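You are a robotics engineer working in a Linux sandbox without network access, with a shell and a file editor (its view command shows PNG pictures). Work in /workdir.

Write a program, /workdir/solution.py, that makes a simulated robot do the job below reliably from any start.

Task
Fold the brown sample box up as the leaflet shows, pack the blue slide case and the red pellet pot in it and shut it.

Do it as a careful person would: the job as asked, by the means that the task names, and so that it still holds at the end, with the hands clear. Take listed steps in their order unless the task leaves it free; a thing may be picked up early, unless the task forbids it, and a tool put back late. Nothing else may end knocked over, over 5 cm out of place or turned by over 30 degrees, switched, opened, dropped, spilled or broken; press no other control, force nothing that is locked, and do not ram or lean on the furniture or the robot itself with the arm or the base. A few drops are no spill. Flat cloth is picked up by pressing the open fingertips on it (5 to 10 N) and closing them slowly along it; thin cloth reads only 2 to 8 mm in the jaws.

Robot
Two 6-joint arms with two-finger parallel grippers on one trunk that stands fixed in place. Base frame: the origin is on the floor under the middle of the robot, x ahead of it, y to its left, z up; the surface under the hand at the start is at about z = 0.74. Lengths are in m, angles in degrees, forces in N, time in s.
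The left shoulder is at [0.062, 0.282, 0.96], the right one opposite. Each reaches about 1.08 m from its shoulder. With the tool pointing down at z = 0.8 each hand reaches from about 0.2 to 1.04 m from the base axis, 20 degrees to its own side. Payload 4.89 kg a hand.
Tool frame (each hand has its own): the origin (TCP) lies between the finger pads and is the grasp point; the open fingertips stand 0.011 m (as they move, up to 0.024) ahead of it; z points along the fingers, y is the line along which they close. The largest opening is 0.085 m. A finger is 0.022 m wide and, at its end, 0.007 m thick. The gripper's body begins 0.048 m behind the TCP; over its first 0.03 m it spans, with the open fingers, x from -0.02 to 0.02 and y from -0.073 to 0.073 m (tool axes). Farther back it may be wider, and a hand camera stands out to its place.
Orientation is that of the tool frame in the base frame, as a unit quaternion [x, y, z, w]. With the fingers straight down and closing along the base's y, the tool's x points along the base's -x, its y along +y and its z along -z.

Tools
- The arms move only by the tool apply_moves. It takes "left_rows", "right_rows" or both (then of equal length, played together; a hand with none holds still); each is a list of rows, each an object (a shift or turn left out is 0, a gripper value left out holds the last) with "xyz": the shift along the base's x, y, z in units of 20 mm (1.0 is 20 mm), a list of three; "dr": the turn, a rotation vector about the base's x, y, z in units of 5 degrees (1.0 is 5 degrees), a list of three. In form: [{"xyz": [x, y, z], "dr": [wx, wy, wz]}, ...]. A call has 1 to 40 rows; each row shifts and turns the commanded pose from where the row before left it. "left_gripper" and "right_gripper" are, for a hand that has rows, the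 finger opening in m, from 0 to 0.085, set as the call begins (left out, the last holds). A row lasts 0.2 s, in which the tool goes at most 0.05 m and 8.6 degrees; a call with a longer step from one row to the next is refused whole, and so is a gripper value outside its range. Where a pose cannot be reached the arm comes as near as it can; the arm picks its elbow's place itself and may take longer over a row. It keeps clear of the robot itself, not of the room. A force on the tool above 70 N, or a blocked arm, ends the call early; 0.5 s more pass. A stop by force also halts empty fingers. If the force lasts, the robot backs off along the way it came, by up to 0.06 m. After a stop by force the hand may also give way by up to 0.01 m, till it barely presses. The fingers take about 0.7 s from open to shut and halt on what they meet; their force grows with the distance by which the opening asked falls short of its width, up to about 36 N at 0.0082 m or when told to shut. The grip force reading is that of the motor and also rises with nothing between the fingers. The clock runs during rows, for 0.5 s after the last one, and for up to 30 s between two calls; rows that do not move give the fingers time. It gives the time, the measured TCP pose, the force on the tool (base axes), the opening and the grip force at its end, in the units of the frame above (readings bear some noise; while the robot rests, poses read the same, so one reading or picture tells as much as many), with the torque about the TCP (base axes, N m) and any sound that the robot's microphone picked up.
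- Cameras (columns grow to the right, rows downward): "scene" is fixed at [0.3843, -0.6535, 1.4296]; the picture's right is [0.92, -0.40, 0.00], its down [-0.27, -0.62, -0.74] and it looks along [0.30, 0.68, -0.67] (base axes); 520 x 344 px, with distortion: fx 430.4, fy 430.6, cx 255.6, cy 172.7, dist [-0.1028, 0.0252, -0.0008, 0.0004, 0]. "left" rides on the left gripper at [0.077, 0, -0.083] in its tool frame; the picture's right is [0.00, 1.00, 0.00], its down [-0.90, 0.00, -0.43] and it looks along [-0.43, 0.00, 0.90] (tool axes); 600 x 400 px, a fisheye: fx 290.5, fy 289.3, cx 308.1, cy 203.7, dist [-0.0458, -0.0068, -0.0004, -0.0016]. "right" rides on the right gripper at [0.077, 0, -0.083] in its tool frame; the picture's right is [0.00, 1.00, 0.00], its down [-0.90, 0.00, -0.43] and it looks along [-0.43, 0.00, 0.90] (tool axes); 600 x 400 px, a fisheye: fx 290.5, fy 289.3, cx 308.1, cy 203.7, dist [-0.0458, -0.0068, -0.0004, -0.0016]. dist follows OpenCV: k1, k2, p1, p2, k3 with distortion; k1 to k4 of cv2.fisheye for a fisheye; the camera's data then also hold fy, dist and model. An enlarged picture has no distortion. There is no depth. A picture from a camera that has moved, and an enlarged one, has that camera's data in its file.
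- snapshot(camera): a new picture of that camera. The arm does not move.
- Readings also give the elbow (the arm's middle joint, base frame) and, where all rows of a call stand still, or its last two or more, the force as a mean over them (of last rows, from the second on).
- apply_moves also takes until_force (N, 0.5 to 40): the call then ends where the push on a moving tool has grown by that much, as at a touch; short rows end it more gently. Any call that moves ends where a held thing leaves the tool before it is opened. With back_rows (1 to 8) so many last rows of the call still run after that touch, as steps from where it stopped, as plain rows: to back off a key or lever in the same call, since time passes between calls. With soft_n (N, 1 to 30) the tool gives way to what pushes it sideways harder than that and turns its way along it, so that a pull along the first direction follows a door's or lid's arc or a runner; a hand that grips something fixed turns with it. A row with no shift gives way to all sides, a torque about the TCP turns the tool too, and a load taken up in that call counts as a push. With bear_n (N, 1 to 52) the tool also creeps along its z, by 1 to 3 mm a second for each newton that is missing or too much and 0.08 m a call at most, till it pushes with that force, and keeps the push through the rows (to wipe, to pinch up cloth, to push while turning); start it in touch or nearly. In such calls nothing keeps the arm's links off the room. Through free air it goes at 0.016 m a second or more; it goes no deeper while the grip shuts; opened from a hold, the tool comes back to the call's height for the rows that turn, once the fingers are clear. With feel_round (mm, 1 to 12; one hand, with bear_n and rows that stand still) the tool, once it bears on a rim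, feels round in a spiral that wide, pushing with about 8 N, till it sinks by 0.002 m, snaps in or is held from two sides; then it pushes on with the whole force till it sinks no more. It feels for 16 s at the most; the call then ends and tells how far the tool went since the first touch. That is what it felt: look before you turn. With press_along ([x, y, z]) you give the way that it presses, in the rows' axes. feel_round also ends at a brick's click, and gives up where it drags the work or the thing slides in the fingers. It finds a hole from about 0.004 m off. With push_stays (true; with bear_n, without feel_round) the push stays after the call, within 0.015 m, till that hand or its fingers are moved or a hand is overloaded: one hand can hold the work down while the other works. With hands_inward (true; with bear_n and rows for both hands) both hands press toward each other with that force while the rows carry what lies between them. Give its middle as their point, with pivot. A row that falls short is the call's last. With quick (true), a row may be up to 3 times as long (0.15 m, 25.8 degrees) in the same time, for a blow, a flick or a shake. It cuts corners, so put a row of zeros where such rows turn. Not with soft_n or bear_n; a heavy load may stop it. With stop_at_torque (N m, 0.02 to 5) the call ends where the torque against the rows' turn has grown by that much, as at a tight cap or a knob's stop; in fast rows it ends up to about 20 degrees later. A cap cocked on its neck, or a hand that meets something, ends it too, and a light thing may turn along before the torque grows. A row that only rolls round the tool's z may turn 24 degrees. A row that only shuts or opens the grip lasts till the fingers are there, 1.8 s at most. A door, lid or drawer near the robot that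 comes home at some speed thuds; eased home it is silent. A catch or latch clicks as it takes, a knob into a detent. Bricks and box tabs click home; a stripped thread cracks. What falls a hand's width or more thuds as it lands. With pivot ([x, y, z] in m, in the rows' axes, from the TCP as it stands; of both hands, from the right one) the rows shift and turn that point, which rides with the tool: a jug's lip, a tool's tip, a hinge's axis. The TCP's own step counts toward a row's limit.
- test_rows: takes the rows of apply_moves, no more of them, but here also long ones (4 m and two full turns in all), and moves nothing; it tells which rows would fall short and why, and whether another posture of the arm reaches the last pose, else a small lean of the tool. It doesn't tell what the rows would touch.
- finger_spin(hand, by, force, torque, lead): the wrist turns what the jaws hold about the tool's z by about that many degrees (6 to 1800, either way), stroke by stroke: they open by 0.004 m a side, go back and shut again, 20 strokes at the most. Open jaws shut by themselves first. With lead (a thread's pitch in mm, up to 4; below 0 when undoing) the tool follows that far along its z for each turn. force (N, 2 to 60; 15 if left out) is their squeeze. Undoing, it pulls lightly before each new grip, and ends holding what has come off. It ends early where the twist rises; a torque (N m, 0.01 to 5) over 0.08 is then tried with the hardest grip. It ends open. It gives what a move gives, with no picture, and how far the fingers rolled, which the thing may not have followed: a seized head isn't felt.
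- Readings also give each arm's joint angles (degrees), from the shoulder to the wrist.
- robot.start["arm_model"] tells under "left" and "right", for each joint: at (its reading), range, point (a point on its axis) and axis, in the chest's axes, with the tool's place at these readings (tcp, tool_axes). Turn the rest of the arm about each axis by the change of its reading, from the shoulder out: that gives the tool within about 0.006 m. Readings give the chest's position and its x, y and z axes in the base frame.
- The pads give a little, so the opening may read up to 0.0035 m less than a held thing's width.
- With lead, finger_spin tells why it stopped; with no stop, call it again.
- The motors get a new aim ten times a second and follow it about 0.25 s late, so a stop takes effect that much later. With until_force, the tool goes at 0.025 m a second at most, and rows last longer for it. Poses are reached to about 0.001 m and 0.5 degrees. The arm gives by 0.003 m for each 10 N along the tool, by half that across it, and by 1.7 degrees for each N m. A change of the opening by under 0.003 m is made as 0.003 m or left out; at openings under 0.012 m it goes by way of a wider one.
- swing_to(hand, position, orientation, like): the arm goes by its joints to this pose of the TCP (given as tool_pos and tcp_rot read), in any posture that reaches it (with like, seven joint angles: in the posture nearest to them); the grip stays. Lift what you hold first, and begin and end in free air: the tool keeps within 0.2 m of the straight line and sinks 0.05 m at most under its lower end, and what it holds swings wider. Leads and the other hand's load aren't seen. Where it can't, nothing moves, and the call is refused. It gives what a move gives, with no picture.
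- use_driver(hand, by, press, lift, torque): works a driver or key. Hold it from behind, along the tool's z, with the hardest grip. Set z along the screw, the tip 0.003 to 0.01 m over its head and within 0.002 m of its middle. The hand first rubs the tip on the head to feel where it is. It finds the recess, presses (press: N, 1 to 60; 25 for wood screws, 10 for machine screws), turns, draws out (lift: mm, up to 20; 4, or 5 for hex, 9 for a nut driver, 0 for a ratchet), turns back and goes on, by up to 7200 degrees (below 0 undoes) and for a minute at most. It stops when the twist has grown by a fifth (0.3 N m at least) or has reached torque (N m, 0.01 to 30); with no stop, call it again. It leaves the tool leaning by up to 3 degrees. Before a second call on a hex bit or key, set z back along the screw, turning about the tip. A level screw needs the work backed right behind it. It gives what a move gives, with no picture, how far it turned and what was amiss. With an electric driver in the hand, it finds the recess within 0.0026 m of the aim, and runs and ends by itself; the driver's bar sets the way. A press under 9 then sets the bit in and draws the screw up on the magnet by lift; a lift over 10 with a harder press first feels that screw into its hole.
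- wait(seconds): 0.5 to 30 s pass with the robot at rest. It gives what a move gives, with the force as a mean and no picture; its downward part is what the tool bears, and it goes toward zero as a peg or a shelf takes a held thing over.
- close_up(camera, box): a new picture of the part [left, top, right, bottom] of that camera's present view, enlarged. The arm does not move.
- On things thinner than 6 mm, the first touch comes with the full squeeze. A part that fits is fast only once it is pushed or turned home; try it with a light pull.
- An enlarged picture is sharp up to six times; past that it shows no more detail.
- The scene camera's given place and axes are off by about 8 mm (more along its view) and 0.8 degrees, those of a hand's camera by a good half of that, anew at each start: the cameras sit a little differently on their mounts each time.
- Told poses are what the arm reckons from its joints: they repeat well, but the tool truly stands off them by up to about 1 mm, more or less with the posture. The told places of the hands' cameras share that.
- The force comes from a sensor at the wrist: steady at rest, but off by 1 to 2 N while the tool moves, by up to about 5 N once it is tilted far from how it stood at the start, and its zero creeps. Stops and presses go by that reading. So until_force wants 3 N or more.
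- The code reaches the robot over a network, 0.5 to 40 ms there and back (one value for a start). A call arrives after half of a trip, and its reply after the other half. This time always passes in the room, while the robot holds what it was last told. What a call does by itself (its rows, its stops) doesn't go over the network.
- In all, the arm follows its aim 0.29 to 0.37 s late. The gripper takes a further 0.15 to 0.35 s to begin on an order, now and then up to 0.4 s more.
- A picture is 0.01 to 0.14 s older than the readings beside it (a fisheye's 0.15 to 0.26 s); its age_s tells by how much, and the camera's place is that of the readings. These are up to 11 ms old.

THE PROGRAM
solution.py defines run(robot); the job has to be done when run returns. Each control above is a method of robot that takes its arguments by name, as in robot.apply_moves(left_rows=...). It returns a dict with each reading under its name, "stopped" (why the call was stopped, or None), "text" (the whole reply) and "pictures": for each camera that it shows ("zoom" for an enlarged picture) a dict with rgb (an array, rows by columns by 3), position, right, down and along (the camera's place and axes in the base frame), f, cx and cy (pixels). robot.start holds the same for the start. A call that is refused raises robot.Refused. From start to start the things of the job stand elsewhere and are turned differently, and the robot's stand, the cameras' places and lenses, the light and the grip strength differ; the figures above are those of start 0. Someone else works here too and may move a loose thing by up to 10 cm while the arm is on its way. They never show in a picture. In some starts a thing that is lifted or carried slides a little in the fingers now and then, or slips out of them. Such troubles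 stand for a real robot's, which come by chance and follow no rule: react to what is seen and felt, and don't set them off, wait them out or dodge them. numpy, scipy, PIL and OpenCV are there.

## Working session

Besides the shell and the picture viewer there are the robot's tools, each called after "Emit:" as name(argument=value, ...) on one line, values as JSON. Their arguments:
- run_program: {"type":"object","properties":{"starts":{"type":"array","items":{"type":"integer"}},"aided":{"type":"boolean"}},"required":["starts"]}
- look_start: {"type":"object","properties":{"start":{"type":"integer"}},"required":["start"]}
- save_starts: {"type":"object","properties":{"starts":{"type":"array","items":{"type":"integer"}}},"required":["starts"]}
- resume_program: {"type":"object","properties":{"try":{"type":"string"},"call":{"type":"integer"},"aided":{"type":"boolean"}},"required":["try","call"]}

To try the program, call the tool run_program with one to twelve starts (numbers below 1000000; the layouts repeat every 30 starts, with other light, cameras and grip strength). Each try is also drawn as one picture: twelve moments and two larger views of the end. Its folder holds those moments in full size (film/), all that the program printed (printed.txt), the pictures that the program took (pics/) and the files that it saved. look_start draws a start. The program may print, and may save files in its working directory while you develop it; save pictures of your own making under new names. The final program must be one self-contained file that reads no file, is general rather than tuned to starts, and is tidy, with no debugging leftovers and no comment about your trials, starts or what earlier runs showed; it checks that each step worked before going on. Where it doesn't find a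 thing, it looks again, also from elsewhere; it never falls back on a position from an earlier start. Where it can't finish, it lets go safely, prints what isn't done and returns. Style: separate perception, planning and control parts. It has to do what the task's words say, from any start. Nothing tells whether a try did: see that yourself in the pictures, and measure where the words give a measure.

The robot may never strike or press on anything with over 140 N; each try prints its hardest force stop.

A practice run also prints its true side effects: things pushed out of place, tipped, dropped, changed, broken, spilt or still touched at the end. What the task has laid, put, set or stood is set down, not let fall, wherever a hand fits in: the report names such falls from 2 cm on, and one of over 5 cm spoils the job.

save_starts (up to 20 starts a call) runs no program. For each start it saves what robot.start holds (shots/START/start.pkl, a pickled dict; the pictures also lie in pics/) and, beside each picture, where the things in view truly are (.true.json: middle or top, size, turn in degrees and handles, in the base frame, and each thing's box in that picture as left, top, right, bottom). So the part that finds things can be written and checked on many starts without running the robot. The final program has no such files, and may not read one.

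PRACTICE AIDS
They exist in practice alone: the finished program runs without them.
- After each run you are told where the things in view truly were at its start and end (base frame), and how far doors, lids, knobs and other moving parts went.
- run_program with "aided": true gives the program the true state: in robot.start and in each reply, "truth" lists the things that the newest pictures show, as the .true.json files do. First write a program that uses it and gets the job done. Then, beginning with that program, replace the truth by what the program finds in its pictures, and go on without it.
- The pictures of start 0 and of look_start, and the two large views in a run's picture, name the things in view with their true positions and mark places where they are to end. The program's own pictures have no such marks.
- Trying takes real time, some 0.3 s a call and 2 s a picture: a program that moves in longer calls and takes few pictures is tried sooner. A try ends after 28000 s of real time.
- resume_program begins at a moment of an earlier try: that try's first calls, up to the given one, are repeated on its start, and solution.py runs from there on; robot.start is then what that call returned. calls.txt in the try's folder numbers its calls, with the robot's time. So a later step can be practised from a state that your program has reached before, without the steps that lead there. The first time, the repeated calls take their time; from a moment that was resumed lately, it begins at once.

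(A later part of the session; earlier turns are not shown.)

View /workdir/tmp/a.png

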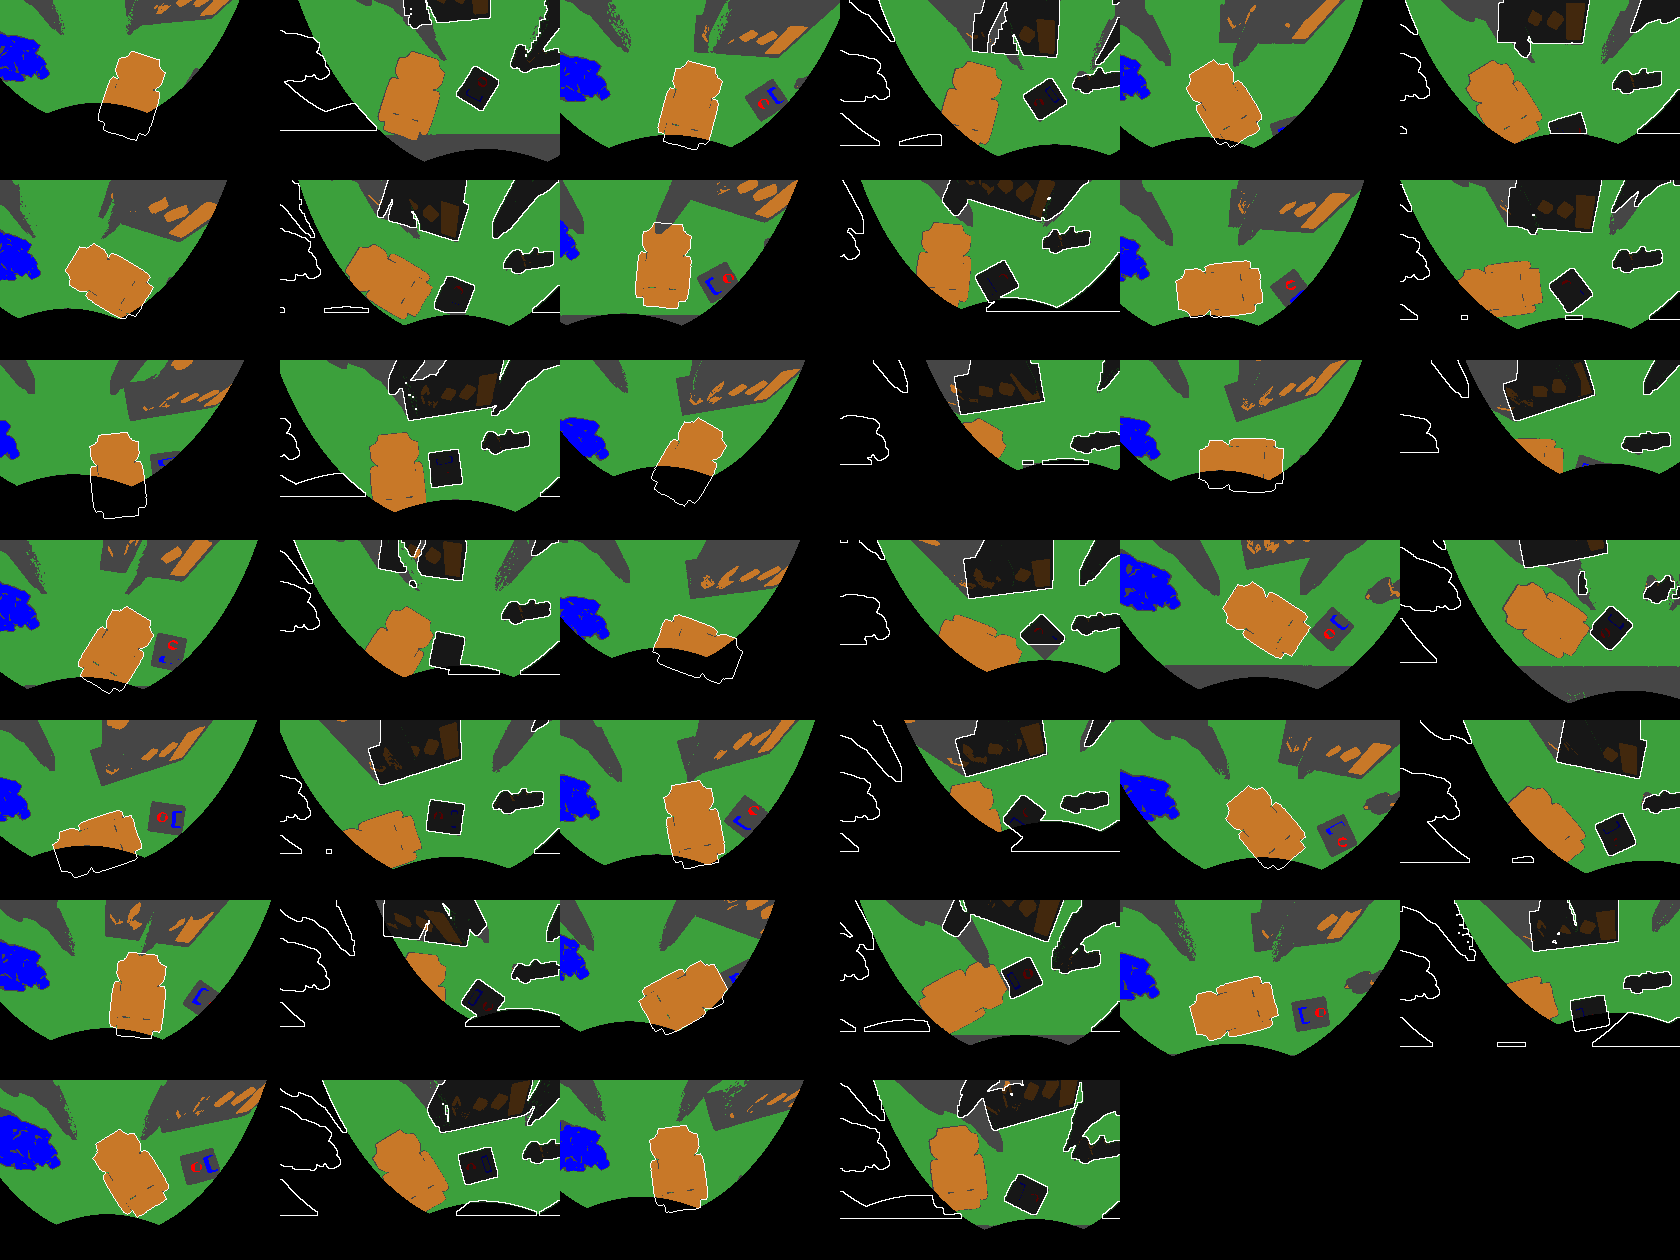

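```bash
cd /workdir; ls; ls src dev; cat src/a_geometry.py
```

```text
dev
pics
runs
shots
solution.py
src
start0
tmp
dev:
cam.py
e1.py
e10.py
e2.py
e3.py
e4.py
e5.py
e6.py
e7.py
e8.py
e9.py
geo.py
ik.py
lib0.py
lib1.py
mk.sh
mont.py
ptest.py

src:
a_geometry.py
b_perception.py
"""Fold the sample box as its leaflet shows, pack the slide case and the pellet pot, and shut it.

Lengths are in mm, angles in degrees, forces in N. The table frame is the robot's base frame
lowered onto the table top. The box frame has its origin under the middle of the box's floor,
x to the box's right and y toward the lid.

Parts: geometry, perception, planning, control, and the job that ties them together.
"""
from dataclasses import dataclass, field, replace
from itertools import product

import cv2
import numpy as np
from scipy.optimize import least_squares
from scipy.spatial.transform import Rotation

# ======================================================================================
# Geometry
# ======================================================================================

X, Y, Z = np.eye(3)
TABLE = np.array([0.0, 0.0, 0.74])                 # table top in the base frame, m
HANDS = ("left", "right")
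OTHER = {"left": "right", "right": "left"}
SIDE = {"left": -1, "right": 1}                    # sign of x in the box frame


class Failure(Exception):
    """A step could not be completed."""


def vec(*values):
    return np.array(values, float)


def unit(v):
    return v / np.linalg.norm(v, axis=-1, keepdims=True)


def sin(angle):
    return np.sin(np.radians(angle))


def cos(angle):
    return np.cos(np.radians(angle))


def wrap(angle):
    return (angle + 180) % 360 - 180


def rotation(rotvec):
    return cv2.Rodrigues(np.radians(np.asarray(rotvec, float)))[0]


def rotvec_of(matrix):
    return np.degrees(Rotation.from_matrix(matrix).as_rotvec())


class Pose:
    """A rigid transform."""

    def __init__(self, p=(0, 0, 0), R=np.eye(3)):
        self.p, self.R = np.asarray(p, float), R

    @staticmethod
    def turn(axis, angle, about):
        R = rotation(axis * angle)
        return Pose(about - R @ about, R)

    @staticmethod
    def on_table(x, y, yaw):
        return Pose((x, y, 0), rotation(Z * yaw))

    def __matmul__(self, other):
        return Pose(self.p + self.R @ other.p, self.R @ other.R)

    def __add__(self, shift):
        return Pose(self.p + shift, self.R)

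    def inverse(self):
        return Pose(-self.p @ self.R, self.R.T)

    def apply(self, points):
        return points @ self.R.T + self.p


def rectangle(x0, x1, y0, y1):
    return [(x0, y0), (x1, y0), (x1, y1), (x0, y1)]


def cutting_pattern():
    """The blank's convex panels, parents first: parent, point on the crease, its axis, outline."""
    panels = {
        "floor": (None, (0, 0), X, rectangle(-91.5, 91.5, -66.5, 66.5)),
        "front wall": ("floor", (0, -66.5), -X, rectangle(-93, 93, -107.5, -66.5)),
        "wall top": ("front wall", (0, -107.5), -X, rectangle(-89.5, 89.5, -114.4, -107.5)),
        "inner wall": ("wall top", (0, -114.4), -X,
                       [(-89.5, -114.4), (89.5, -114.4), (86, -153.5), (-86, -153.5)]),
        "back wall": ("floor", (0, 66.5), X, rectangle(-91.5, 91.5, 66.5, 107.8)),
        "lid": ("back wall", (0, 107.8), X, rectangle(-88, 88, 107.8, 230.6)),
        "flap": ("lid", (0, 230.6), X, [(-82, 230.6), (82, 230.6), (70, 263.5), (-70, 263.5)]),
    }
    for side, s in SIDE.items():
        for name, parent, (x, y), axis, outline in (
            ("tab", "inner wall", (0, -153.5), -X, rectangle(34, 67, -156.5, -153.5)),
            ("side", "floor", (91.5, 0), -s * Y, rectangle(91.5, 133, -63.5, 63.5)),
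            ("front ear", side + " side", (0, -63.2), -X,
             [(94.5, -63.2), (131, -63.2), (131, -96), (121, -116), (94.5, -116)]),
            ("back ear", side + " side", (0, 63.2), X,
             [(94.5, 63.2), (131, 63.2), (131, 92), (121, 111.5), (94.5, 111.5)]),
            ("wing", "lid", (87, 0), -s * Y,
             [(87, 114), (95, 115.5), (100, 119), (111, 133.5), (120, 151), (120, 211), (87, 224)]),
        ):
            panels[f"{side} {name}"] = (parent, (s * x, y), axis, [(s * a, b) for a, b in outline])
    return panels


CARD = 3.0                                         # thickness of the board
PANELS = cutting_pattern()
BLANK_MIDDLE = vec(0, 53, 0)
BACK_CREASE = vec(0, 66.5, CARD / 2)
WALL = 41.3                                        # from a wall's lower crease to its upper one


def along_outline(outline, spacing):
    """Evenly spaced points on a polygon's sides, and the direction of the side at each."""
    corners = np.array([(x, y, 0.0) for x, y in outline])
    points, directions = [], []
    for a, b in zip(corners, np.roll(corners, -1, axis=0)):
        count = max(1, int(np.linalg.norm(b - a) / spacing))
        points += [a + (b - a) * (i + 0.5) / count for i in range(count)]
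        directions += [unit(b - a)] * count
    return np.array(points), np.array(directions)


@dataclass(frozen=True)
class Box:
    """Where the box lies and how far its creases are bent."""
    x: float
    y: float
    yaw: float
    angles: dict = field(default_factory=dict)
    lid_down: bool = False                         # lying on its back wall and lid, the tray raised

    @property
    def frame(self):
        return Pose.on_table(self.x, self.y, self.yaw)

    def bent(self, angles):
        return replace(self, angles={**self.angles, **angles})

    def panel_frames(self):
        frames = {None: self.frame}
        if self.lid_down:
            frames[None] = self.frame @ Pose.turn(X, -self.angles["back wall"], BACK_CREASE)
        for name, (parent, crease, axis, _) in PANELS.items():
            frames[name] = frames[parent]
            if name in self.angles:
                frames[name] = frames[name] @ Pose.turn(axis, self.angles[name], vec(*crease, CARD / 2))
        return [frames[name] for name in PANELS]


@dataclass(frozen=True)
class Item:
    name: str
    colour: str
    length: float
    width: float
    height: float
    berth: float                                   # x of its place in the box


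ITEMS = (Item("blue slide case", "blue", 84, 32, 18, 35), Item("red pellet pot", "red", 49, 49, 18, -30))
```

```bash
cd /workdir; cat src/b_perception.py
```

```text
# ======================================================================================
# Perception
# ======================================================================================

CARD_TINT = vec(0.28, -0.18)                       # log(R/G), log(B/G) of the board less the table's
MAP_HEIGHT = CARD / 2                              # pictures are laid onto this level
WORK_AREA = ((150, -620), (1050, 780))             # corners of the table area that is surveyed


def rim_samples():
    """Points round every panel: panel number, place and direction, once for each way of facing."""
    parts = [along_outline(outline, 5) for _, _, _, outline in PANELS.values()]
    index = np.concatenate([np.full(len(points), i) for i, (points, _) in enumerate(parts)])
    points, directions = (np.vstack(column) for column in zip(*parts))
    return np.tile(index, 2), np.vstack([points, points]), np.vstack([directions, -directions])


RIM_PANEL, RIM_POINT, RIM_DIRECTION = rim_samples()
PRISMS = [np.array([(x, y, z) for x, y in outline for z in (0, CARD)]) for _, _, _, outline in PANELS.values()]


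def place_points(frames, panel, points):
    R, p = np.array([f.R for f in frames]), np.array([f.p for f in frames])
    return np.einsum("nij,nj->ni", R[panel], points) + p[panel]


def cast(eye, points, height=MAP_HEIGHT):
    """Where the rays from the eye through the points meet a level."""
    rays = points - eye
    return (eye + rays * (height - eye[2]) / np.minimum(rays[..., 2:], -1.0))[..., :2]


class Camera:
    """What is learnt about a hand camera: the error of its mount and its colour of the table."""

    def __init__(self):
        self.mount = np.zeros(6)
        self.table_tint = None


class Picture:
    """A hand camera's picture."""

    def __init__(self, camera, data):
        self.camera, self.data = camera, data
        self.rgb = cv2.GaussianBlur(data["rgb"].astype(np.float32), (0, 0), 0.7)
        axes = np.array([data["right"], data["down"], data["along"]], float).T
        self.told = Pose((np.array(data["position"]) - TABLE) * 1000, Rotation.from_matrix(axes).as_matrix())

    def pose(self, mount=None):
        mount = self.camera.mount if mount is None else mount
        return self.told @ Pose(mount[:3], rotation(mount[3:]))

    def colours_at(self, points):
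        """Colours at a grid of places in the table frame; black outside the picture."""
        x, y, z = np.moveaxis(self.pose().inverse().apply(points), -1, 0)
        radius = np.hypot(x, y) + 1e-9
        angle = np.arctan2(radius, z)
        scale = angle * np.polyval([*self.data["dist"][::-1], 1], angle ** 2) / radius
        u = np.where(angle < 1.0, self.data["cx"] + self.data["f"] * x * scale, -9)
        v = self.data["cy"] + self.data["fy"] * y * scale
        return cv2.remap(self.rgb, u.astype(np.float32), v.astype(np.float32), cv2.INTER_LINEAR)


def tint_of(rgb):
    return np.log((rgb[..., ::2] + 2) / (rgb[..., 1:2] + 2))


def level_grid(low, high, cell):
    x, y = np.meshgrid(*(np.arange(a, b, cell) for a, b in zip(low, high)))
    return np.dstack([x, y, np.full(x.shape, MAP_HEIGHT)])


def learn_table_tint(picture):
    """The table has the commonest greenish tint ahead of the robot."""
    rgb = picture.colours_at(level_grid((430, -450), (780, 550), 3))
    tints = tint_of(rgb[rgb[..., 1] > 50])
    tints = tints[tints[:, 0] < 0.04]
    if len(tints) < 500:
        raise Failure("the table is not in view")
    counts, a, b = np.histogram2d(*tints.T, bins=100, range=[(-0.5, 0.5)] * 2)
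    row, column = np.unravel_index(cv2.GaussianBlur(counts, (0, 0), 1.5).argmax(), counts.shape)
    near = np.linalg.norm(tints - vec(a[row], b[column]), axis=1) < 0.05
    picture.camera.table_tint = np.median(tints[near], axis=0)


class Map:
    """A picture laid onto the table and sorted by colour. Columns run along x, rows along y."""

    def __init__(self, picture, low, high, cell=1.0):
        self.picture, self.low, self.cell = picture, vec(*low), cell
        self.eye = picture.pose().p
        rgb = picture.colours_at(level_grid(low, high, cell))
        tint = tint_of(rgb) - picture.camera.table_tint
        lit = rgb.max(axis=2)
        off_line = np.abs(tint @ unit(vec(-CARD_TINT[1], CARD_TINT[0])))
        self.brown = (tint @ CARD_TINT / (CARD_TINT @ CARD_TINT)).astype(np.float32)
        self.seen = lit > 0
        self.table = (np.abs(self.brown) < 0.3) & (off_line < 0.065) & (lit > 45)
        self.card = (self.brown > 0.65) & (off_line < 0.04 + 0.1 * self.brown) & (lit > 30)
        self.red = (tint[..., 0] > 0.75) & (tint[..., 1] > -0.25) & (lit > 45)
        self.blue = (tint[..., 1] > 0.4) & (tint[..., 1] - tint[..., 0] > 0.55) & (lit > 40)
        self.evidence = self.card.astype(np.float32) - self.table

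    @staticmethod
    def around(picture, middle, half, cell=1.0):
        return Map(picture, np.round(middle[:2]) - half, np.round(middle[:2]) + half, cell)

    def pixels(self, places):
        return ((places - self.low) / self.cell).astype(np.float32)

    def read(self, layer, places):
        """A layer's values at a 2-D array of places."""
        u, v = np.moveaxis(self.pixels(places), -1, 0)
        return cv2.remap(layer.astype(np.float32), u, v, cv2.INTER_LINEAR)

    def silhouette(self, box):
        mask = np.zeros(self.seen.shape, np.uint8)
        for frame, prism in zip(box.panel_frames(), PRISMS):
            corners = np.round(self.pixels(cast(self.eye, frame.apply(prism))) * 8).astype(np.int32)
            cv2.fillConvexPoly(mask, cv2.convexHull(corners), 1, shift=3)
        return mask

    def rim(self, box):
        """The model's points that lie on its silhouette: panel, point, place here, outward normal."""
        frames = box.panel_frames()
        under, over, ahead = (cast(self.eye, place_points(frames, RIM_PANEL, RIM_POINT + offset))
                              for offset in (0, CARD * Z, RIM_DIRECTION))
        normal = unit((ahead - under)[:, ::-1] * (1, -1) + 1e-9)
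        upper = (((over - under) * normal).sum(axis=1) > 0)[:, None]
        place = np.where(upper, over, under)
        beyond = place[:, None] + normal[:, None] * vec(1.8, 4, 7)[:, None]
        keep = self.read(self.silhouette(box), beyond).max(axis=1) < 0.3
        keep &= np.linalg.norm(ahead - under, axis=1) > 0.4
        return RIM_PANEL[keep], (RIM_POINT + upper * CARD * Z)[keep], place[keep], normal[keep]

    def match_edges(self, box, span):
        """For the silhouette's points, the nearest change from board to table within the span."""
        panel, point, place, normal = self.rim(box)
        offsets = np.arange(-span - 4, span + 4.1, 0.5)
        line = place[:, None] + normal[:, None] * offsets[:, None]
        brown, card, table = (self.read(layer, line) for layer in (self.brown, self.card, self.table))
        k = np.arange(8, len(offsets) - 9)
        edge = (brown[:, k] >= 0.5) & (brown[:, k + 1] < 0.5) & (card[:, k - 5] > 0.5)
        edge &= (table[:, k + 6] > 0.5) & (table[:, k + 9] > 0.5)
        found = np.flatnonzero(edge.any(axis=1))
        best = k[np.where(edge, np.abs(offsets[k]), np.inf).argmin(axis=1)][found]
        inner, outer = brown[found, best], brown[found, best + 1]
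        shift = offsets[best] + 0.5 * (inner - 0.5) / (inner - outer)
        seen = np.c_[place[found] + normal[found] * shift[:, None], np.full(len(found), MAP_HEIGHT)]
        return Edges(self.picture, panel[found], point[found], normal[found], self.picture.pose().inverse().apply(seen))

    def contradictions(self, box):
        """How many of the silhouette's points have table inside them or board outside."""
        _, _, place, normal = self.rim(box)
        inside, outside = (place[:, None] + normal[:, None] * d for d in (-4, 5))
        wrong = self.read(self.table & (self.silhouette(box) > 0), inside) > 0.9
        return int((wrong | (self.read(self.card, outside) > 0.9)).sum())


@dataclass
class Edges:
    """Points of the model, each paired with a ray (camera frame) along which an edge was seen."""
    picture: Picture
    panel: np.ndarray
    point: np.ndarray
    normal: np.ndarray
    ray: np.ndarray

    def misses(self, frames, mount=None):
        camera = self.picture.pose(mount)
        model = cast(camera.p, place_points(frames, self.panel, self.point))
        return ((model - cast(camera.p, camera.apply(self.ray))) * self.normal).sum(axis=1)


def search_box(maps, box, yaws):
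    """Slides the box's silhouette, at each yaw, over maps that share one grid."""
    best_score, best = -np.inf, box
    band = np.ones((int(24 / maps[0].cell) | 1,) * 2, np.uint8)
    pad = int(330 / maps[0].cell)
    for yaw in yaws:
        middle = box.frame.apply(BLANK_MIDDLE)
        x, y, _ = middle - rotation(Z * yaw) @ BLANK_MIDDLE
        trial, score = replace(box, x=x, y=y, yaw=yaw), 0
        for view in maps:
            shape = view.silhouette(trial)
            template = 2.0 * shape - cv2.dilate(shape, band)
            left, top, width, height = cv2.boundingRect(cv2.dilate(shape, band))
            template = template[top:top + height, left:left + width].astype(np.float32)
            fit = cv2.matchTemplate(np.pad(view.evidence, pad + len(shape)), template, cv2.TM_CCORR)
            row, column = top + len(shape), left + len(shape)
            score = score + fit[row:row + 2 * pad, column:column + 2 * pad]
        row, column = np.unravel_index(score.argmax(), score.shape)
        if score.max() > best_score:
            best_score = score.max()
            best = replace(trial, x=x + (column - pad) * maps[0].cell, y=y + (row - pad) * maps[0].cell)
    return best


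def scan_crease(maps, box, name):
    """The crease's angle that covers the most board and the least table; ties go to the expected."""
    expected = box.angles.get(name, 0)

    def agreement(angle):
        covered = sum((view.evidence * view.silhouette(box.bent({name: angle}))).sum() * view.cell ** 2 for view in maps)
        return covered - 2 * abs(angle - expected)
    return box.bent({name: max(expected + np.arange(-(expected // 6) * 6, 120 - expected, 6), key=agreement)})


def refine_box(maps, box, creases, spans=(12, 6, 3, 3)):
    """Fits the pose and the named creases to the edges seen."""
    def posed(values):
        return replace(box, x=values[0], y=values[1], yaw=values[2]).bent(dict(zip(creases, values[3:])))

    def misses(values):
        frames = posed(values).panel_frames()
        return np.concatenate([e.misses(frames) for e in edges] + [(values - start) / 10])

    values = start = vec(box.x, box.y, box.yaw, *(box.angles.get(name, 0) for name in creases))
    for span in spans:
        edges = [view.match_edges(posed(values), span) for view in maps]
        values = least_squares(misses, values, loss="cauchy", f_scale=span / 3, xtol=1e-5, ftol=1e-4).x
    return posed(values)


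def is_borne_out(maps, box):
    """Enough of the silhouette is seen, facing both ways, and little of it is contradicted."""
    normals = np.vstack([view.match_edges(box, 2).normal for view in maps])
    weakest = np.linalg.eigvalsh(normals.T @ normals)[0]
    return weakest > 10 and sum(view.contradictions(box) for view in maps) < 0.1 * len(normals)


def locate_box(pictures, expected, creases=()):
    """The box near its expected place, with the named creases measured, or None."""
    middle = expected.frame.apply(BLANK_MIDDLE)
    for searching in (False, True):
        box = expected
        if searching:
            coarse = [Map.around(picture, middle, 440, 4) for picture in pictures]
            box = search_box(coarse, box, box.yaw + np.arange(-36, 37, 4))
            middle = box.frame.apply(BLANK_MIDDLE)
        maps = [Map.around(picture, middle, 330) for picture in pictures]
        box = refine_box(maps, box, (), (12, 6))
        for name in creases:
            box = scan_crease(maps, box, name)
        box = refine_box(maps, box, creases, (8, 4, 3))
        if is_borne_out(maps, box):
            return box
    return None


def find_blank(pictures):
    """The flat blank, anywhere on the table, or None."""
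    coarse = [Map(picture, *WORK_AREA, 5) for picture in pictures]
    rough = search_box(coarse, Box(540, 130, -90), np.arange(-270, 90, 6))
    maps = [Map.around(picture, rough.frame.apply(BLANK_MIDDLE), 330) for picture in pictures]
    box = refine_box(maps, rough, (), (20, 12, 8))
    edges = sum(len(view.match_edges(box, 10).panel) for view in maps)
    return box if edges > 80 else None


def calibrate(pictures, box):
    """Fits the cameras' mounts and the blank's pose to views from differently turned hands."""
    cameras = list({id(p.camera): p.camera for p in pictures}.values())

    def misses(values):
        frames = Box(*values[:3]).panel_frames()
        mounts = values[3:].reshape(-1, 6)
        seen = [e.misses(frames, mounts[cameras.index(e.picture.camera)]) for e in edges]
        return np.concatenate(seen + [(mounts / vec(8, 8, 8, 1, 1, 1)).ravel()])

    values = np.concatenate([vec(box.x, box.y, box.yaw)] + [camera.mount for camera in cameras])
    for span in (20, 12, 6, 3, 3):
        maps = [Map.around(picture, box.frame.apply(BLANK_MIDDLE), 300) for picture in pictures]
        edges = [view.match_edges(box, span) for view in maps]
        values = least_squares(misses, values, loss="cauchy", f_scale=span / 3, x_scale="jac", ftol=1e-5).x
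        box = Box(*values[:3])
        for camera, mount in zip(cameras, values[3:].reshape(-1, 6)):
            camera.mount = mount
    return box if all(is_borne_out([view], box) for view in maps) else None


def find_item(picture, item, low, high):
    """Middle (x, y) and heading of the long side of the blob that has the item's colour and size."""
    view = Map(picture, low, high)
    shrink = (view.eye[2] - 4 - item.height / 2) / (view.eye[2] - MAP_HEIGHT)
    blobs = cv2.morphologyEx(getattr(view, item.colour).astype(np.uint8), cv2.MORPH_CLOSE, np.ones((5, 5)))
    best_misfit, best = 16, None
    for contour in cv2.findContours(blobs, cv2.RETR_EXTERNAL, cv2.CHAIN_APPROX_NONE)[0]:
        if len(contour) < 80:
            continue
        outline = view.eye[:2] + (contour[:, 0] + view.low - view.eye[:2]) * shrink
        middle, (a, b), angle = cv2.minAreaRect(outline.astype(np.float32))
        heading = angle if a > b else angle + 90
        smear = (middle - view.eye[:2]) * item.height / view.eye[2]
        spread = np.abs(smear @ rotation(Z * heading)[:2, :2])
        misfit = np.abs(vec(max(a, b), min(a, b)) - spread - (item.length, item.width)).sum()
        if misfit < best_misfit:
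            best_misfit, best = misfit, vec(*middle, heading)
    return best


class Room:
    """The table's front edge, and how far each place is from whatever else stands on the table."""
    CELL = 5.0

    def __init__(self, pictures, box):
        maps = [Map(picture, *WORK_AREA, self.CELL) for picture in pictures]
        table = np.any([view.table for view in maps], axis=0).astype(np.uint8)
        table = cv2.morphologyEx(table, cv2.MORPH_OPEN, np.ones((2, 2)))
        x, y, _ = np.moveaxis(level_grid(*WORK_AREA, self.CELL), -1, 0)
        rows = table[(y[:, 0] > -200) & (y[:, 0] < 450)]
        self.edge = float(x[0, (rows.mean(axis=0) > 0.3).argmax()])
        free = table | cv2.dilate(maps[0].silhouette(box), np.ones((5, 5))) | (x < self.edge + 15)
        free = cv2.morphologyEx(free.astype(np.uint8), cv2.MORPH_CLOSE, np.ones((3, 3)))
        self.distance = (cv2.distanceTransform(free, cv2.DIST_L2, 5)
                         - cv2.distanceTransform(1 - free, cv2.DIST_L2, 5)) * self.CELL

    def clearance(self, points):
        """The least distance of the points (last but one axis) from an obstacle; below 0 inside one."""
        cell = np.round((points[..., :2] - WORK_AREA[0]) / self.CELL).astype(int)
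        column, row = np.moveaxis(np.clip(cell, 0, np.array(self.distance.shape[::-1]) - 1), -1, 0)
        return self.distance[row, column].min(axis=-1)
```

```bash
cd /workdir; cat dev/lib1.py
```

```text
import numpy as np, cv2, time, pickle
from scipy.spatial.transform import Rotation as Rot
np.set_printoptions(precision=4, suppress=True, linewidth=200)
HANDS=('left','right')
def Rz(a): return Rot.from_euler('z',a,degrees=True).as_matrix()
def Rx(a): return Rot.from_euler('x',a,degrees=True).as_matrix()
def Ry(a): return Rot.from_euler('y',a,degrees=True).as_matrix()
def V(*a): return np.array(a,float)
X,Y,Z=np.eye(3)
def reach(w): return 0.0238-0.05715*(1-np.sqrt(1-(w/2/0.05715-0.106)**2))
def frame(z,x):
    z=z/np.linalg.norm(z); x=x-z*(x@z); x=x/np.linalg.norm(x); return np.stack([x,np.cross(z,x),z],1)
TIP=0.0233
def tip(P,R,t=TIP): return (P-R[:,2]*t,R)
def lean(dirn,a): a=np.radians(a); return -(Z*np.cos(a)+dirn*np.sin(a))
class Hinge:
    def __init__(s,H,u,n,L): s.H,s.u,s.n,s.L=H,u,n,L
    def d(s,th): t=np.radians(th); return np.cos(t)*s.u+np.sin(t)*s.n
    def at(s,r,th,t=0): return s.H+r*s.d(th)+t*s.d(th+90)
    def pad(s,P,psi,w,cam):
        R=frame(-s.d(psi),cam); return (P+s.d(psi)*reach(w)+s.d(psi+90)*w/2,R)
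FLAT={'left side':(-.1122,0),'right side':(.1122,0),'front wall':(0,-.087),'back wall':(0,.0872),'lid':(0,.1693),'lid flap':(0,.2469),'left lid wing':(-.102,.1719),'right lid wing':(.102,.1719),'inner wall':(0,-.1346),'wall top':(0,-.1112),'left back ear':(-.112,.0865),'right back ear':(.112,.0865),'left front ear':(-.112,-.0888),'right front ear':(.112,-.0888)}
PIV={'left side':(-.0915,0),'right side':(.0915,0),'front wall':(0,-.0665),'back wall':(0,.0665)}
SHORT={'left side':'LS','right side':'RS','front wall':'FW','back wall':'BW','lid':'LID','lid flap':'FLAP','left lid wing':'LW','right lid wing':'RW','inner wall':'IW','wall top':'WT','left back ear':'LBE','right back ear':'RBE','left front ear':'LFE','right front ear':'RFE'}
class Dev:
    """all poses given in the box frame (s.C,s.B)"""
    def __init__(s,robot):
        s.robot=robot; s.truth={}; s.r={}; s.C=V(0,0,0); s.B=np.eye(3); s.take(robot.start)
        if 'left_tool_pos' not in s.r: s.take(robot.wait(seconds=0.5))
        s.cmd={h:s.wpose(h) for h in HANDS}; s.scene=None
    def take(s,r):
        s.r.pop('heard',None); s.r.update(r)
        if r.get('pictures'):
          for t in r.get('truth',[]) or []: s.truth[t['name'].replace('brown sample box ','')]=t
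        return r
    def wpose(s,h): return np.array(s.r[h+'_tool_pos'],float), Rot.from_quat(s.r[h+'_tcp_rot']).as_matrix()
    def pose(s,h): p,R=s.wpose(h); return (p-s.C)@s.B, s.B.T@R
    def aim(s,h): p,R=s.cmd[h]; return (p-s.C)@s.B, s.B.T@R
    def force(s,h): return np.array(s.r[h+'_wrist_force'],float)@s.B
    def width(s,h): return s.r[h+'_gripper_width']
    def sync(s,h,k=1.0):
        p,R=s.wpose(h); c,Q=s.cmd[h]
        s.cmd[h]=(c+k*(p-c),Rot.from_rotvec(k*Rot.from_matrix(R@Q.T).as_rotvec()).as_matrix()@Q)
    def go(s,left=None,right=None,step=0.04,turn=8,grip={},free=False,**kw):
        if left is None and right is None: return
        paths={h:p for h,p in (('left',left),('right',right)) if p is not None}
        paths={h:([p] if isinstance(p,tuple) else p) for h,p in paths.items()}
        n=max(len(p) for p in paths.values())
        rows={h:[] for h in paths}
        for i in range(n):
            d={}
            for h,p in paths.items():
                t=p[min(i,len(p)-1)]; t=(s.C+s.B@t[0],s.B@t[1]); c=s.cmd[h]
                d[h]=(t[0]-c[0],np.degrees(Rot.from_matrix(t[1]@c[1].T).as_rotvec())); s.cmd[h]=t
            k=max(1,*[int(np.ceil(max(np.linalg.norm(a)/step,np.linalg.norm(b)/turn)-1e-6)) for a,b in d.values()])
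            for h,(a,b) in d.items(): rows[h]+=[{'xyz':list(map(float,a/k/0.02)),'dr':list(map(float,b/k/5))}]*k
        N=len(next(iter(rows.values())))
        for i in range(0,N,40):
            a={h+'_rows':r[i:i+40] for h,r in rows.items()}
            a.update({h+'_gripper':float(g) for h,g in grip.items()})
            r=s.take(s.robot.apply_moves(**a,**kw))
            if r['stopped']:
                print('   stopped:',r['stopped'])
                for h in HANDS: s.sync(h)
                return r
        if r['text'].split('\n')[-1][:10]!='chest axes': print('   NOTE',r['text'].split('chest axes')[1].split('\n',1)[1])
        for h in paths:
            e=s.wpose(h)[0]-s.cmd[h][0]
            if free:
                if np.linalg.norm(e)>0.0015: print('   drift',h,np.round(e*1e3,1))
                s.sync(h,0.7 if np.linalg.norm(e)<0.002 else 1)
        return r
    def one(s,h,p,w=None,**k): return s.go(**{h:p},grip={} if w is None else {h:w},**k)
    def setbox(s,flat=True):
        b=s.truth['brown sample box']; a=[(0,0)]; w=[b['centre'][:2]]
        for k,v in s.truth.items():
            if flat and k in FLAT: a.append(FLAT[k]); w.append(v['centre'][:2])
            if k in PIV: a.append(PIV[k]); w.append(v['pivot'][:2])
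        a=np.array(a)@[1,1j]; w=np.array(w)@[1,1j]
        r=((w-w.mean())*np.conj(a-a.mean())).sum(); r/=abs(r); c=w.mean()-r*a.mean()
        if len(a)<3: r=np.exp(1j*np.radians(b['yaw'])); c=w[0]
        s.C=V(c.real,c.imag,0.74); s.B=Rz(np.degrees(np.angle(r))); print('box',s.C,np.degrees(np.angle(r)))
    def rep(s,tag='',hands=HANDS):
        print(tag,*['%s tip%s F%s w%.1f'%(h[0],np.round((s.pose(h)[0]+s.pose(h)[1][:,2]*reach(s.width(h)))*1e3,1),np.round(s.force(h),1),s.width(h)*1e3) for h in hands])
    def ang(s,cam,box=None,only=None):
        r=s.take(s.robot.close_up(camera=cam,box=box) if box else s.robot.snapshot(camera=cam))
        print('     ',' '.join('%s %.1f'%(SHORT[t['name'][17:]],t['now']) for t in sorted(r.get('truth',[]),key=lambda t:t['name']) if abs(t.get('now',0))>0.7),*[(np.round((t['centre']-s.C)@s.B*1e3),t['yaw'],t['tilt']) for t in r.get('truth',[]) if t['name']=='brown sample box'])
    def fresh(s,flat=False):
        s.truth={}
        for c in ('scene','left','right'): s.take(s.robot.snapshot(camera=c))
        s.setbox(flat)
def other(h): return HANDS[h=='left']
def out(h): return -X if h=='left' else X
def holdpose(h,x,y,z,tilt=25):
    return tip(V(x,y,z+0.003+0.011*np.sin(np.radians(tilt))),frame(lean(out(h),tilt),out(h)))
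def hold(A,h,x,y,N=30,tilt=25):
    A.one(h,[holdpose(h,x,y,0.08,tilt),holdpose(h,x,y,0.008,tilt)],0,free=True); F0=A.force(h)
    A.one(h,holdpose(h,x,y,-N/3000,tilt),step=0.004); F=A.force(h)-F0
    p,R=A.aim(h); A.one(h,(p+V(F[0],F[1],0)/4000,R))
def prelift(A,hand,h,cam,path=None,top=45,N0=12,w=0.085,psi=86):
    P=lambda p: h.pad(p,psi,w,cam)
    A.one(hand,[P(h.at(h.L+0.008,0,0.06)),P(h.at(h.L+0.008,0,0.004))],w,free=True); F0=A.force(hand)
    z=-0.002
    for i in range(5):
        A.one(hand,P(h.at(h.L+0.008,0,z)),step=0.005); f=(A.force(hand)-F0)@h.n
        if f>1.5: break
        z-=0.001
    p,R=A.pose(hand); z0=(p-P(h.at(h.L+0.008,0,-0.0015))[0])@h.n
    d=N0/4500
    for i in range(5):
        A.one(hand,P(h.at(h.L-d,0,z)),step=0.004)
        N=(A.force(hand)-F0)@h.u; print('  N %.1f'%N,end='')
        if N>N0-1.5: break
        d+=(N0-N)/4500
    A.one(hand,[P(h.at(h.L-d,t,z*0.5-0.00075)) for t in range(5,top+1,5)],step=0.004)
    A.rep('  lifted',[hand])
    A.one(hand,P(h.at(h.L+0.016,top-15,-0.002)),step=0.01)
def push(h,th,w,cam,inset=0.010):
    psi=min(82,max(65,th+5)) if th<130 else 82+(th-130)*0.4
    return h.pad(h.at(h.L,th,-0.0015)-h.d(psi)*inset if th<psi else h.at(h.L-inset,th,-0.0015),psi,w,cam)
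def foldflat(A,hand,h,cam,top,dwell=0,w=0.05,N0=12):
    prelift(A,hand,h,cam,N0=N0)
    A.one(hand,[h.pad(h.at(h.L+0.012,0,0.002),65,w,cam)],w,step=0.01)
    A.one(hand,[h.pad(h.at(h.L,0,0.001),65,w,cam)]+[push(h,t,w,cam) for t in np.linspace(25,top,14)],step=0.008); A.rep('  top',[hand]); A.ang(hand)
    if dwell: A.take(A.robot.wait(seconds=dwell))
    A.one(hand,[push(h,t,w,cam) for t in np.linspace(top,top*0.38,8)],step=0.012)
    p,R=A.aim(hand); A.one(hand,[(p+h.u*0.005,R),(p+h.u*0.005+Z*0.06,R)],free=True); A.ang(hand)
def up(A,h,z=0.07):
    p,R=A.aim(h); A.one(h,(p+Z*z,R),free=True)
def ear(A,hand,sy,side,top=165):
    "closed fingers, vertical, narrow side leading"
    sx=out(hand)[0]; s=Hinge(V(sx*0.0915,sy*0.0632,0.0015),sx*X,Z,0.0415)
    def P(th,z):
        a=np.interp(th,[0,60,120,180],[side+8,side+8,side,side-5])
        e=Hinge(s.at(0.02,a),sy*Y,s.d(a+90),0.05)
        c=e.at(0.033,th,-0.0015-0.008); c[2]=z
        return tip(c,frame(-Z,-Y*0+sx*X))
    p0,R=P(0,0.012); p0=p0+sx*X*0.022
    A.one(hand,[(p0+Z*0.06,R),(p0,R)],0,free=True)
    A.one(hand,[P(t,0.012) for t in np.linspace(0,top,14)],step=0.008); A.rep('  ear',[hand]); A.ang(hand)
    A.one(hand,[P(t,0.012) for t in np.linspace(top,top*0.4,6)],step=0.015)
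    up(A,hand,0.06); A.ang(hand)
def box1(A,x=0.4725,y=0.139,yaw=-105.03): A.C=V(x,y,0.74); A.B=Rz(yaw)
def YZ(x,y,z): return V(x,y*1e-3,z*1e-3)
def front1(A,hand,x0):
    cam=out(hand); h=Hinge(V(x0,-0.0665,0.0015),-Y,Z,0.087); w=0.05
    prelift(A,hand,h,cam,top=50,N0=12); A.ang(hand)
    A.one(hand,[h.pad(h.at(h.L+0.012,0,0.006),65,w,cam)],w,step=0.01)
    path=[h.pad(h.at(h.L,0,0.006),65,w,cam)]+[push(h,t,w,cam,0.012) for t in np.linspace(22,95,8)]
    A.one(hand,path,step=0.01); A.rep('  up',[hand]); A.ang(hand)
    P=lambda a,r: h.pad(YZ(x0,-63+r*np.cos(np.radians(a)),43+r*np.sin(np.radians(a))),75,w,cam)
    for As in ((80,65,50,35),(20,5,-10,-25)):
        A.one(hand,[P(a,33) for a in As],step=0.008); A.rep('  over',[hand]); A.ang(hand)
    A.one(hand,[P(a,33) for a in (-10,20,50,80)]+[push(h,t,w,cam,0.012) for t in (90,70,50,35)],step=0.012); A.ang(hand)
def gripside(A,h,y,z=0.008,cam=-Y):
    sx=out(h)[0]; R=frame(-Z,cam)
    A.one(h,[tip(V(sx*0.097,y,0.08),R),tip(V(sx*0.097,y,z),R)],0.045,free=True)
    A.one(h,[tip(V(sx*0.0915,y,z),R)]*3,0.018); A.one(h,[tip(V(sx*0.0915,y,z),R)]*3,0); A.rep('grip',[h])
def turned(p,R,c,Q): return (c+Q@(p-c),Q@R)
def pol(x,y0,z0,r,a): return YZ(x,y0+r*np.cos(np.radians(a)),z0+r*np.sin(np.radians(a)))
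def front1(A,hand,x0):
    o=other(hand); cam=out(hand); h=Hinge(V(x0,-0.0665,0.0015),-Y,Z,0.087); w=0.05
    g=A.aim(o)
    A.go(**{o:turned(*g,V(0,0.0665,0),Rx(-4)),hand:h.pad(h.at(h.L+0.015,0,0.03),65,w,cam)},grip={hand:w})
    A.one(hand,[h.pad(h.at(h.L+0.015,0,0.002),65,w,cam),h.pad(h.at(h.L-0.002,0,0.002),65,w,cam)],step=0.01); A.rep('under'); A.ang(hand)
    A.one(o,(g[0]-Z*0.005,g[1]),step=0.006); A.rep('down')
    P=lambda r,t: h.pad(h.at(r,t),65,w,cam)
    for pts in (((84,8),(80,18),(76,30)),((72,45),(68,60)),((68,75),(70,90))):
        A.one(hand,[P(r/1e3,t) for r,t in pts],step=0.008); A.rep('  up'); A.ang(hand)
    Q=lambda a,r: h.pad(pol(x0,-63,43,r,a),75,w,cam)
    for As in ((80,65,50,35),(20,5,-10,-25)):
        A.one(hand,[Q(a,30) for a in As],step=0.008); A.rep('  over'); A.ang(hand)
    A.one(hand,[Q(a,30) for a in (-10,20,50,80)]+[P(0.07,t) for t in (90,70,50,35)]+[P(0.1,30)],step=0.012); A.ang(hand)
def straddle(x,Apt,Bpt,cam):
    a=YZ(x,*Apt); b=YZ(x,*Bpt); w=np.linalg.norm(b-a); e=(b-a)/w; z=np.cross(e,X); z=z if z[2]<0 else -z
    return ((a+b)/2-z*reach(w),frame(z,cam)),w
def heard(A):
    t=A.r['text']; 
    for k,v in A.r.items():
        if 'sound' in k or 'heard' in k: print('   SOUND',k,v)
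def ctip(P,psi,cam): return tip(P,frame(-(Z*np.sin(np.radians(psi))-Y*np.cos(np.radians(psi))),cam))
def dyz(a): a=np.radians(a); return V(0,np.cos(a),np.sin(a))
def touch(P,n,lam,cam):
    "closed fingers leaning lam toward +y, touching the plane (P,n)"
    u=dyz(90-lam); e=dyz(-lam)
    h=max(-(n@(s*a*e+b*u)) for s in (1,-1) for a,b in ((0.0065,0),(0.013,0.0067)))
    return tip(P+n*h,frame(-u,cam))
def lidpose(x,bw,phi,r,lam,cam):
    n=dyz(phi-90); P=V(x,0.0665,0.0015)+0.0413*dyz(bw)+r*dyz(phi)+0.0015*n
    return touch(P,n,lam,cam)
def release(A,h,w=0.04,z=0.09):
    g=A.aim(h); A.one(h,[g]*5,w); A.one(h,(g[0]-g[1][:,2]*z,g[1]),free=True)
```

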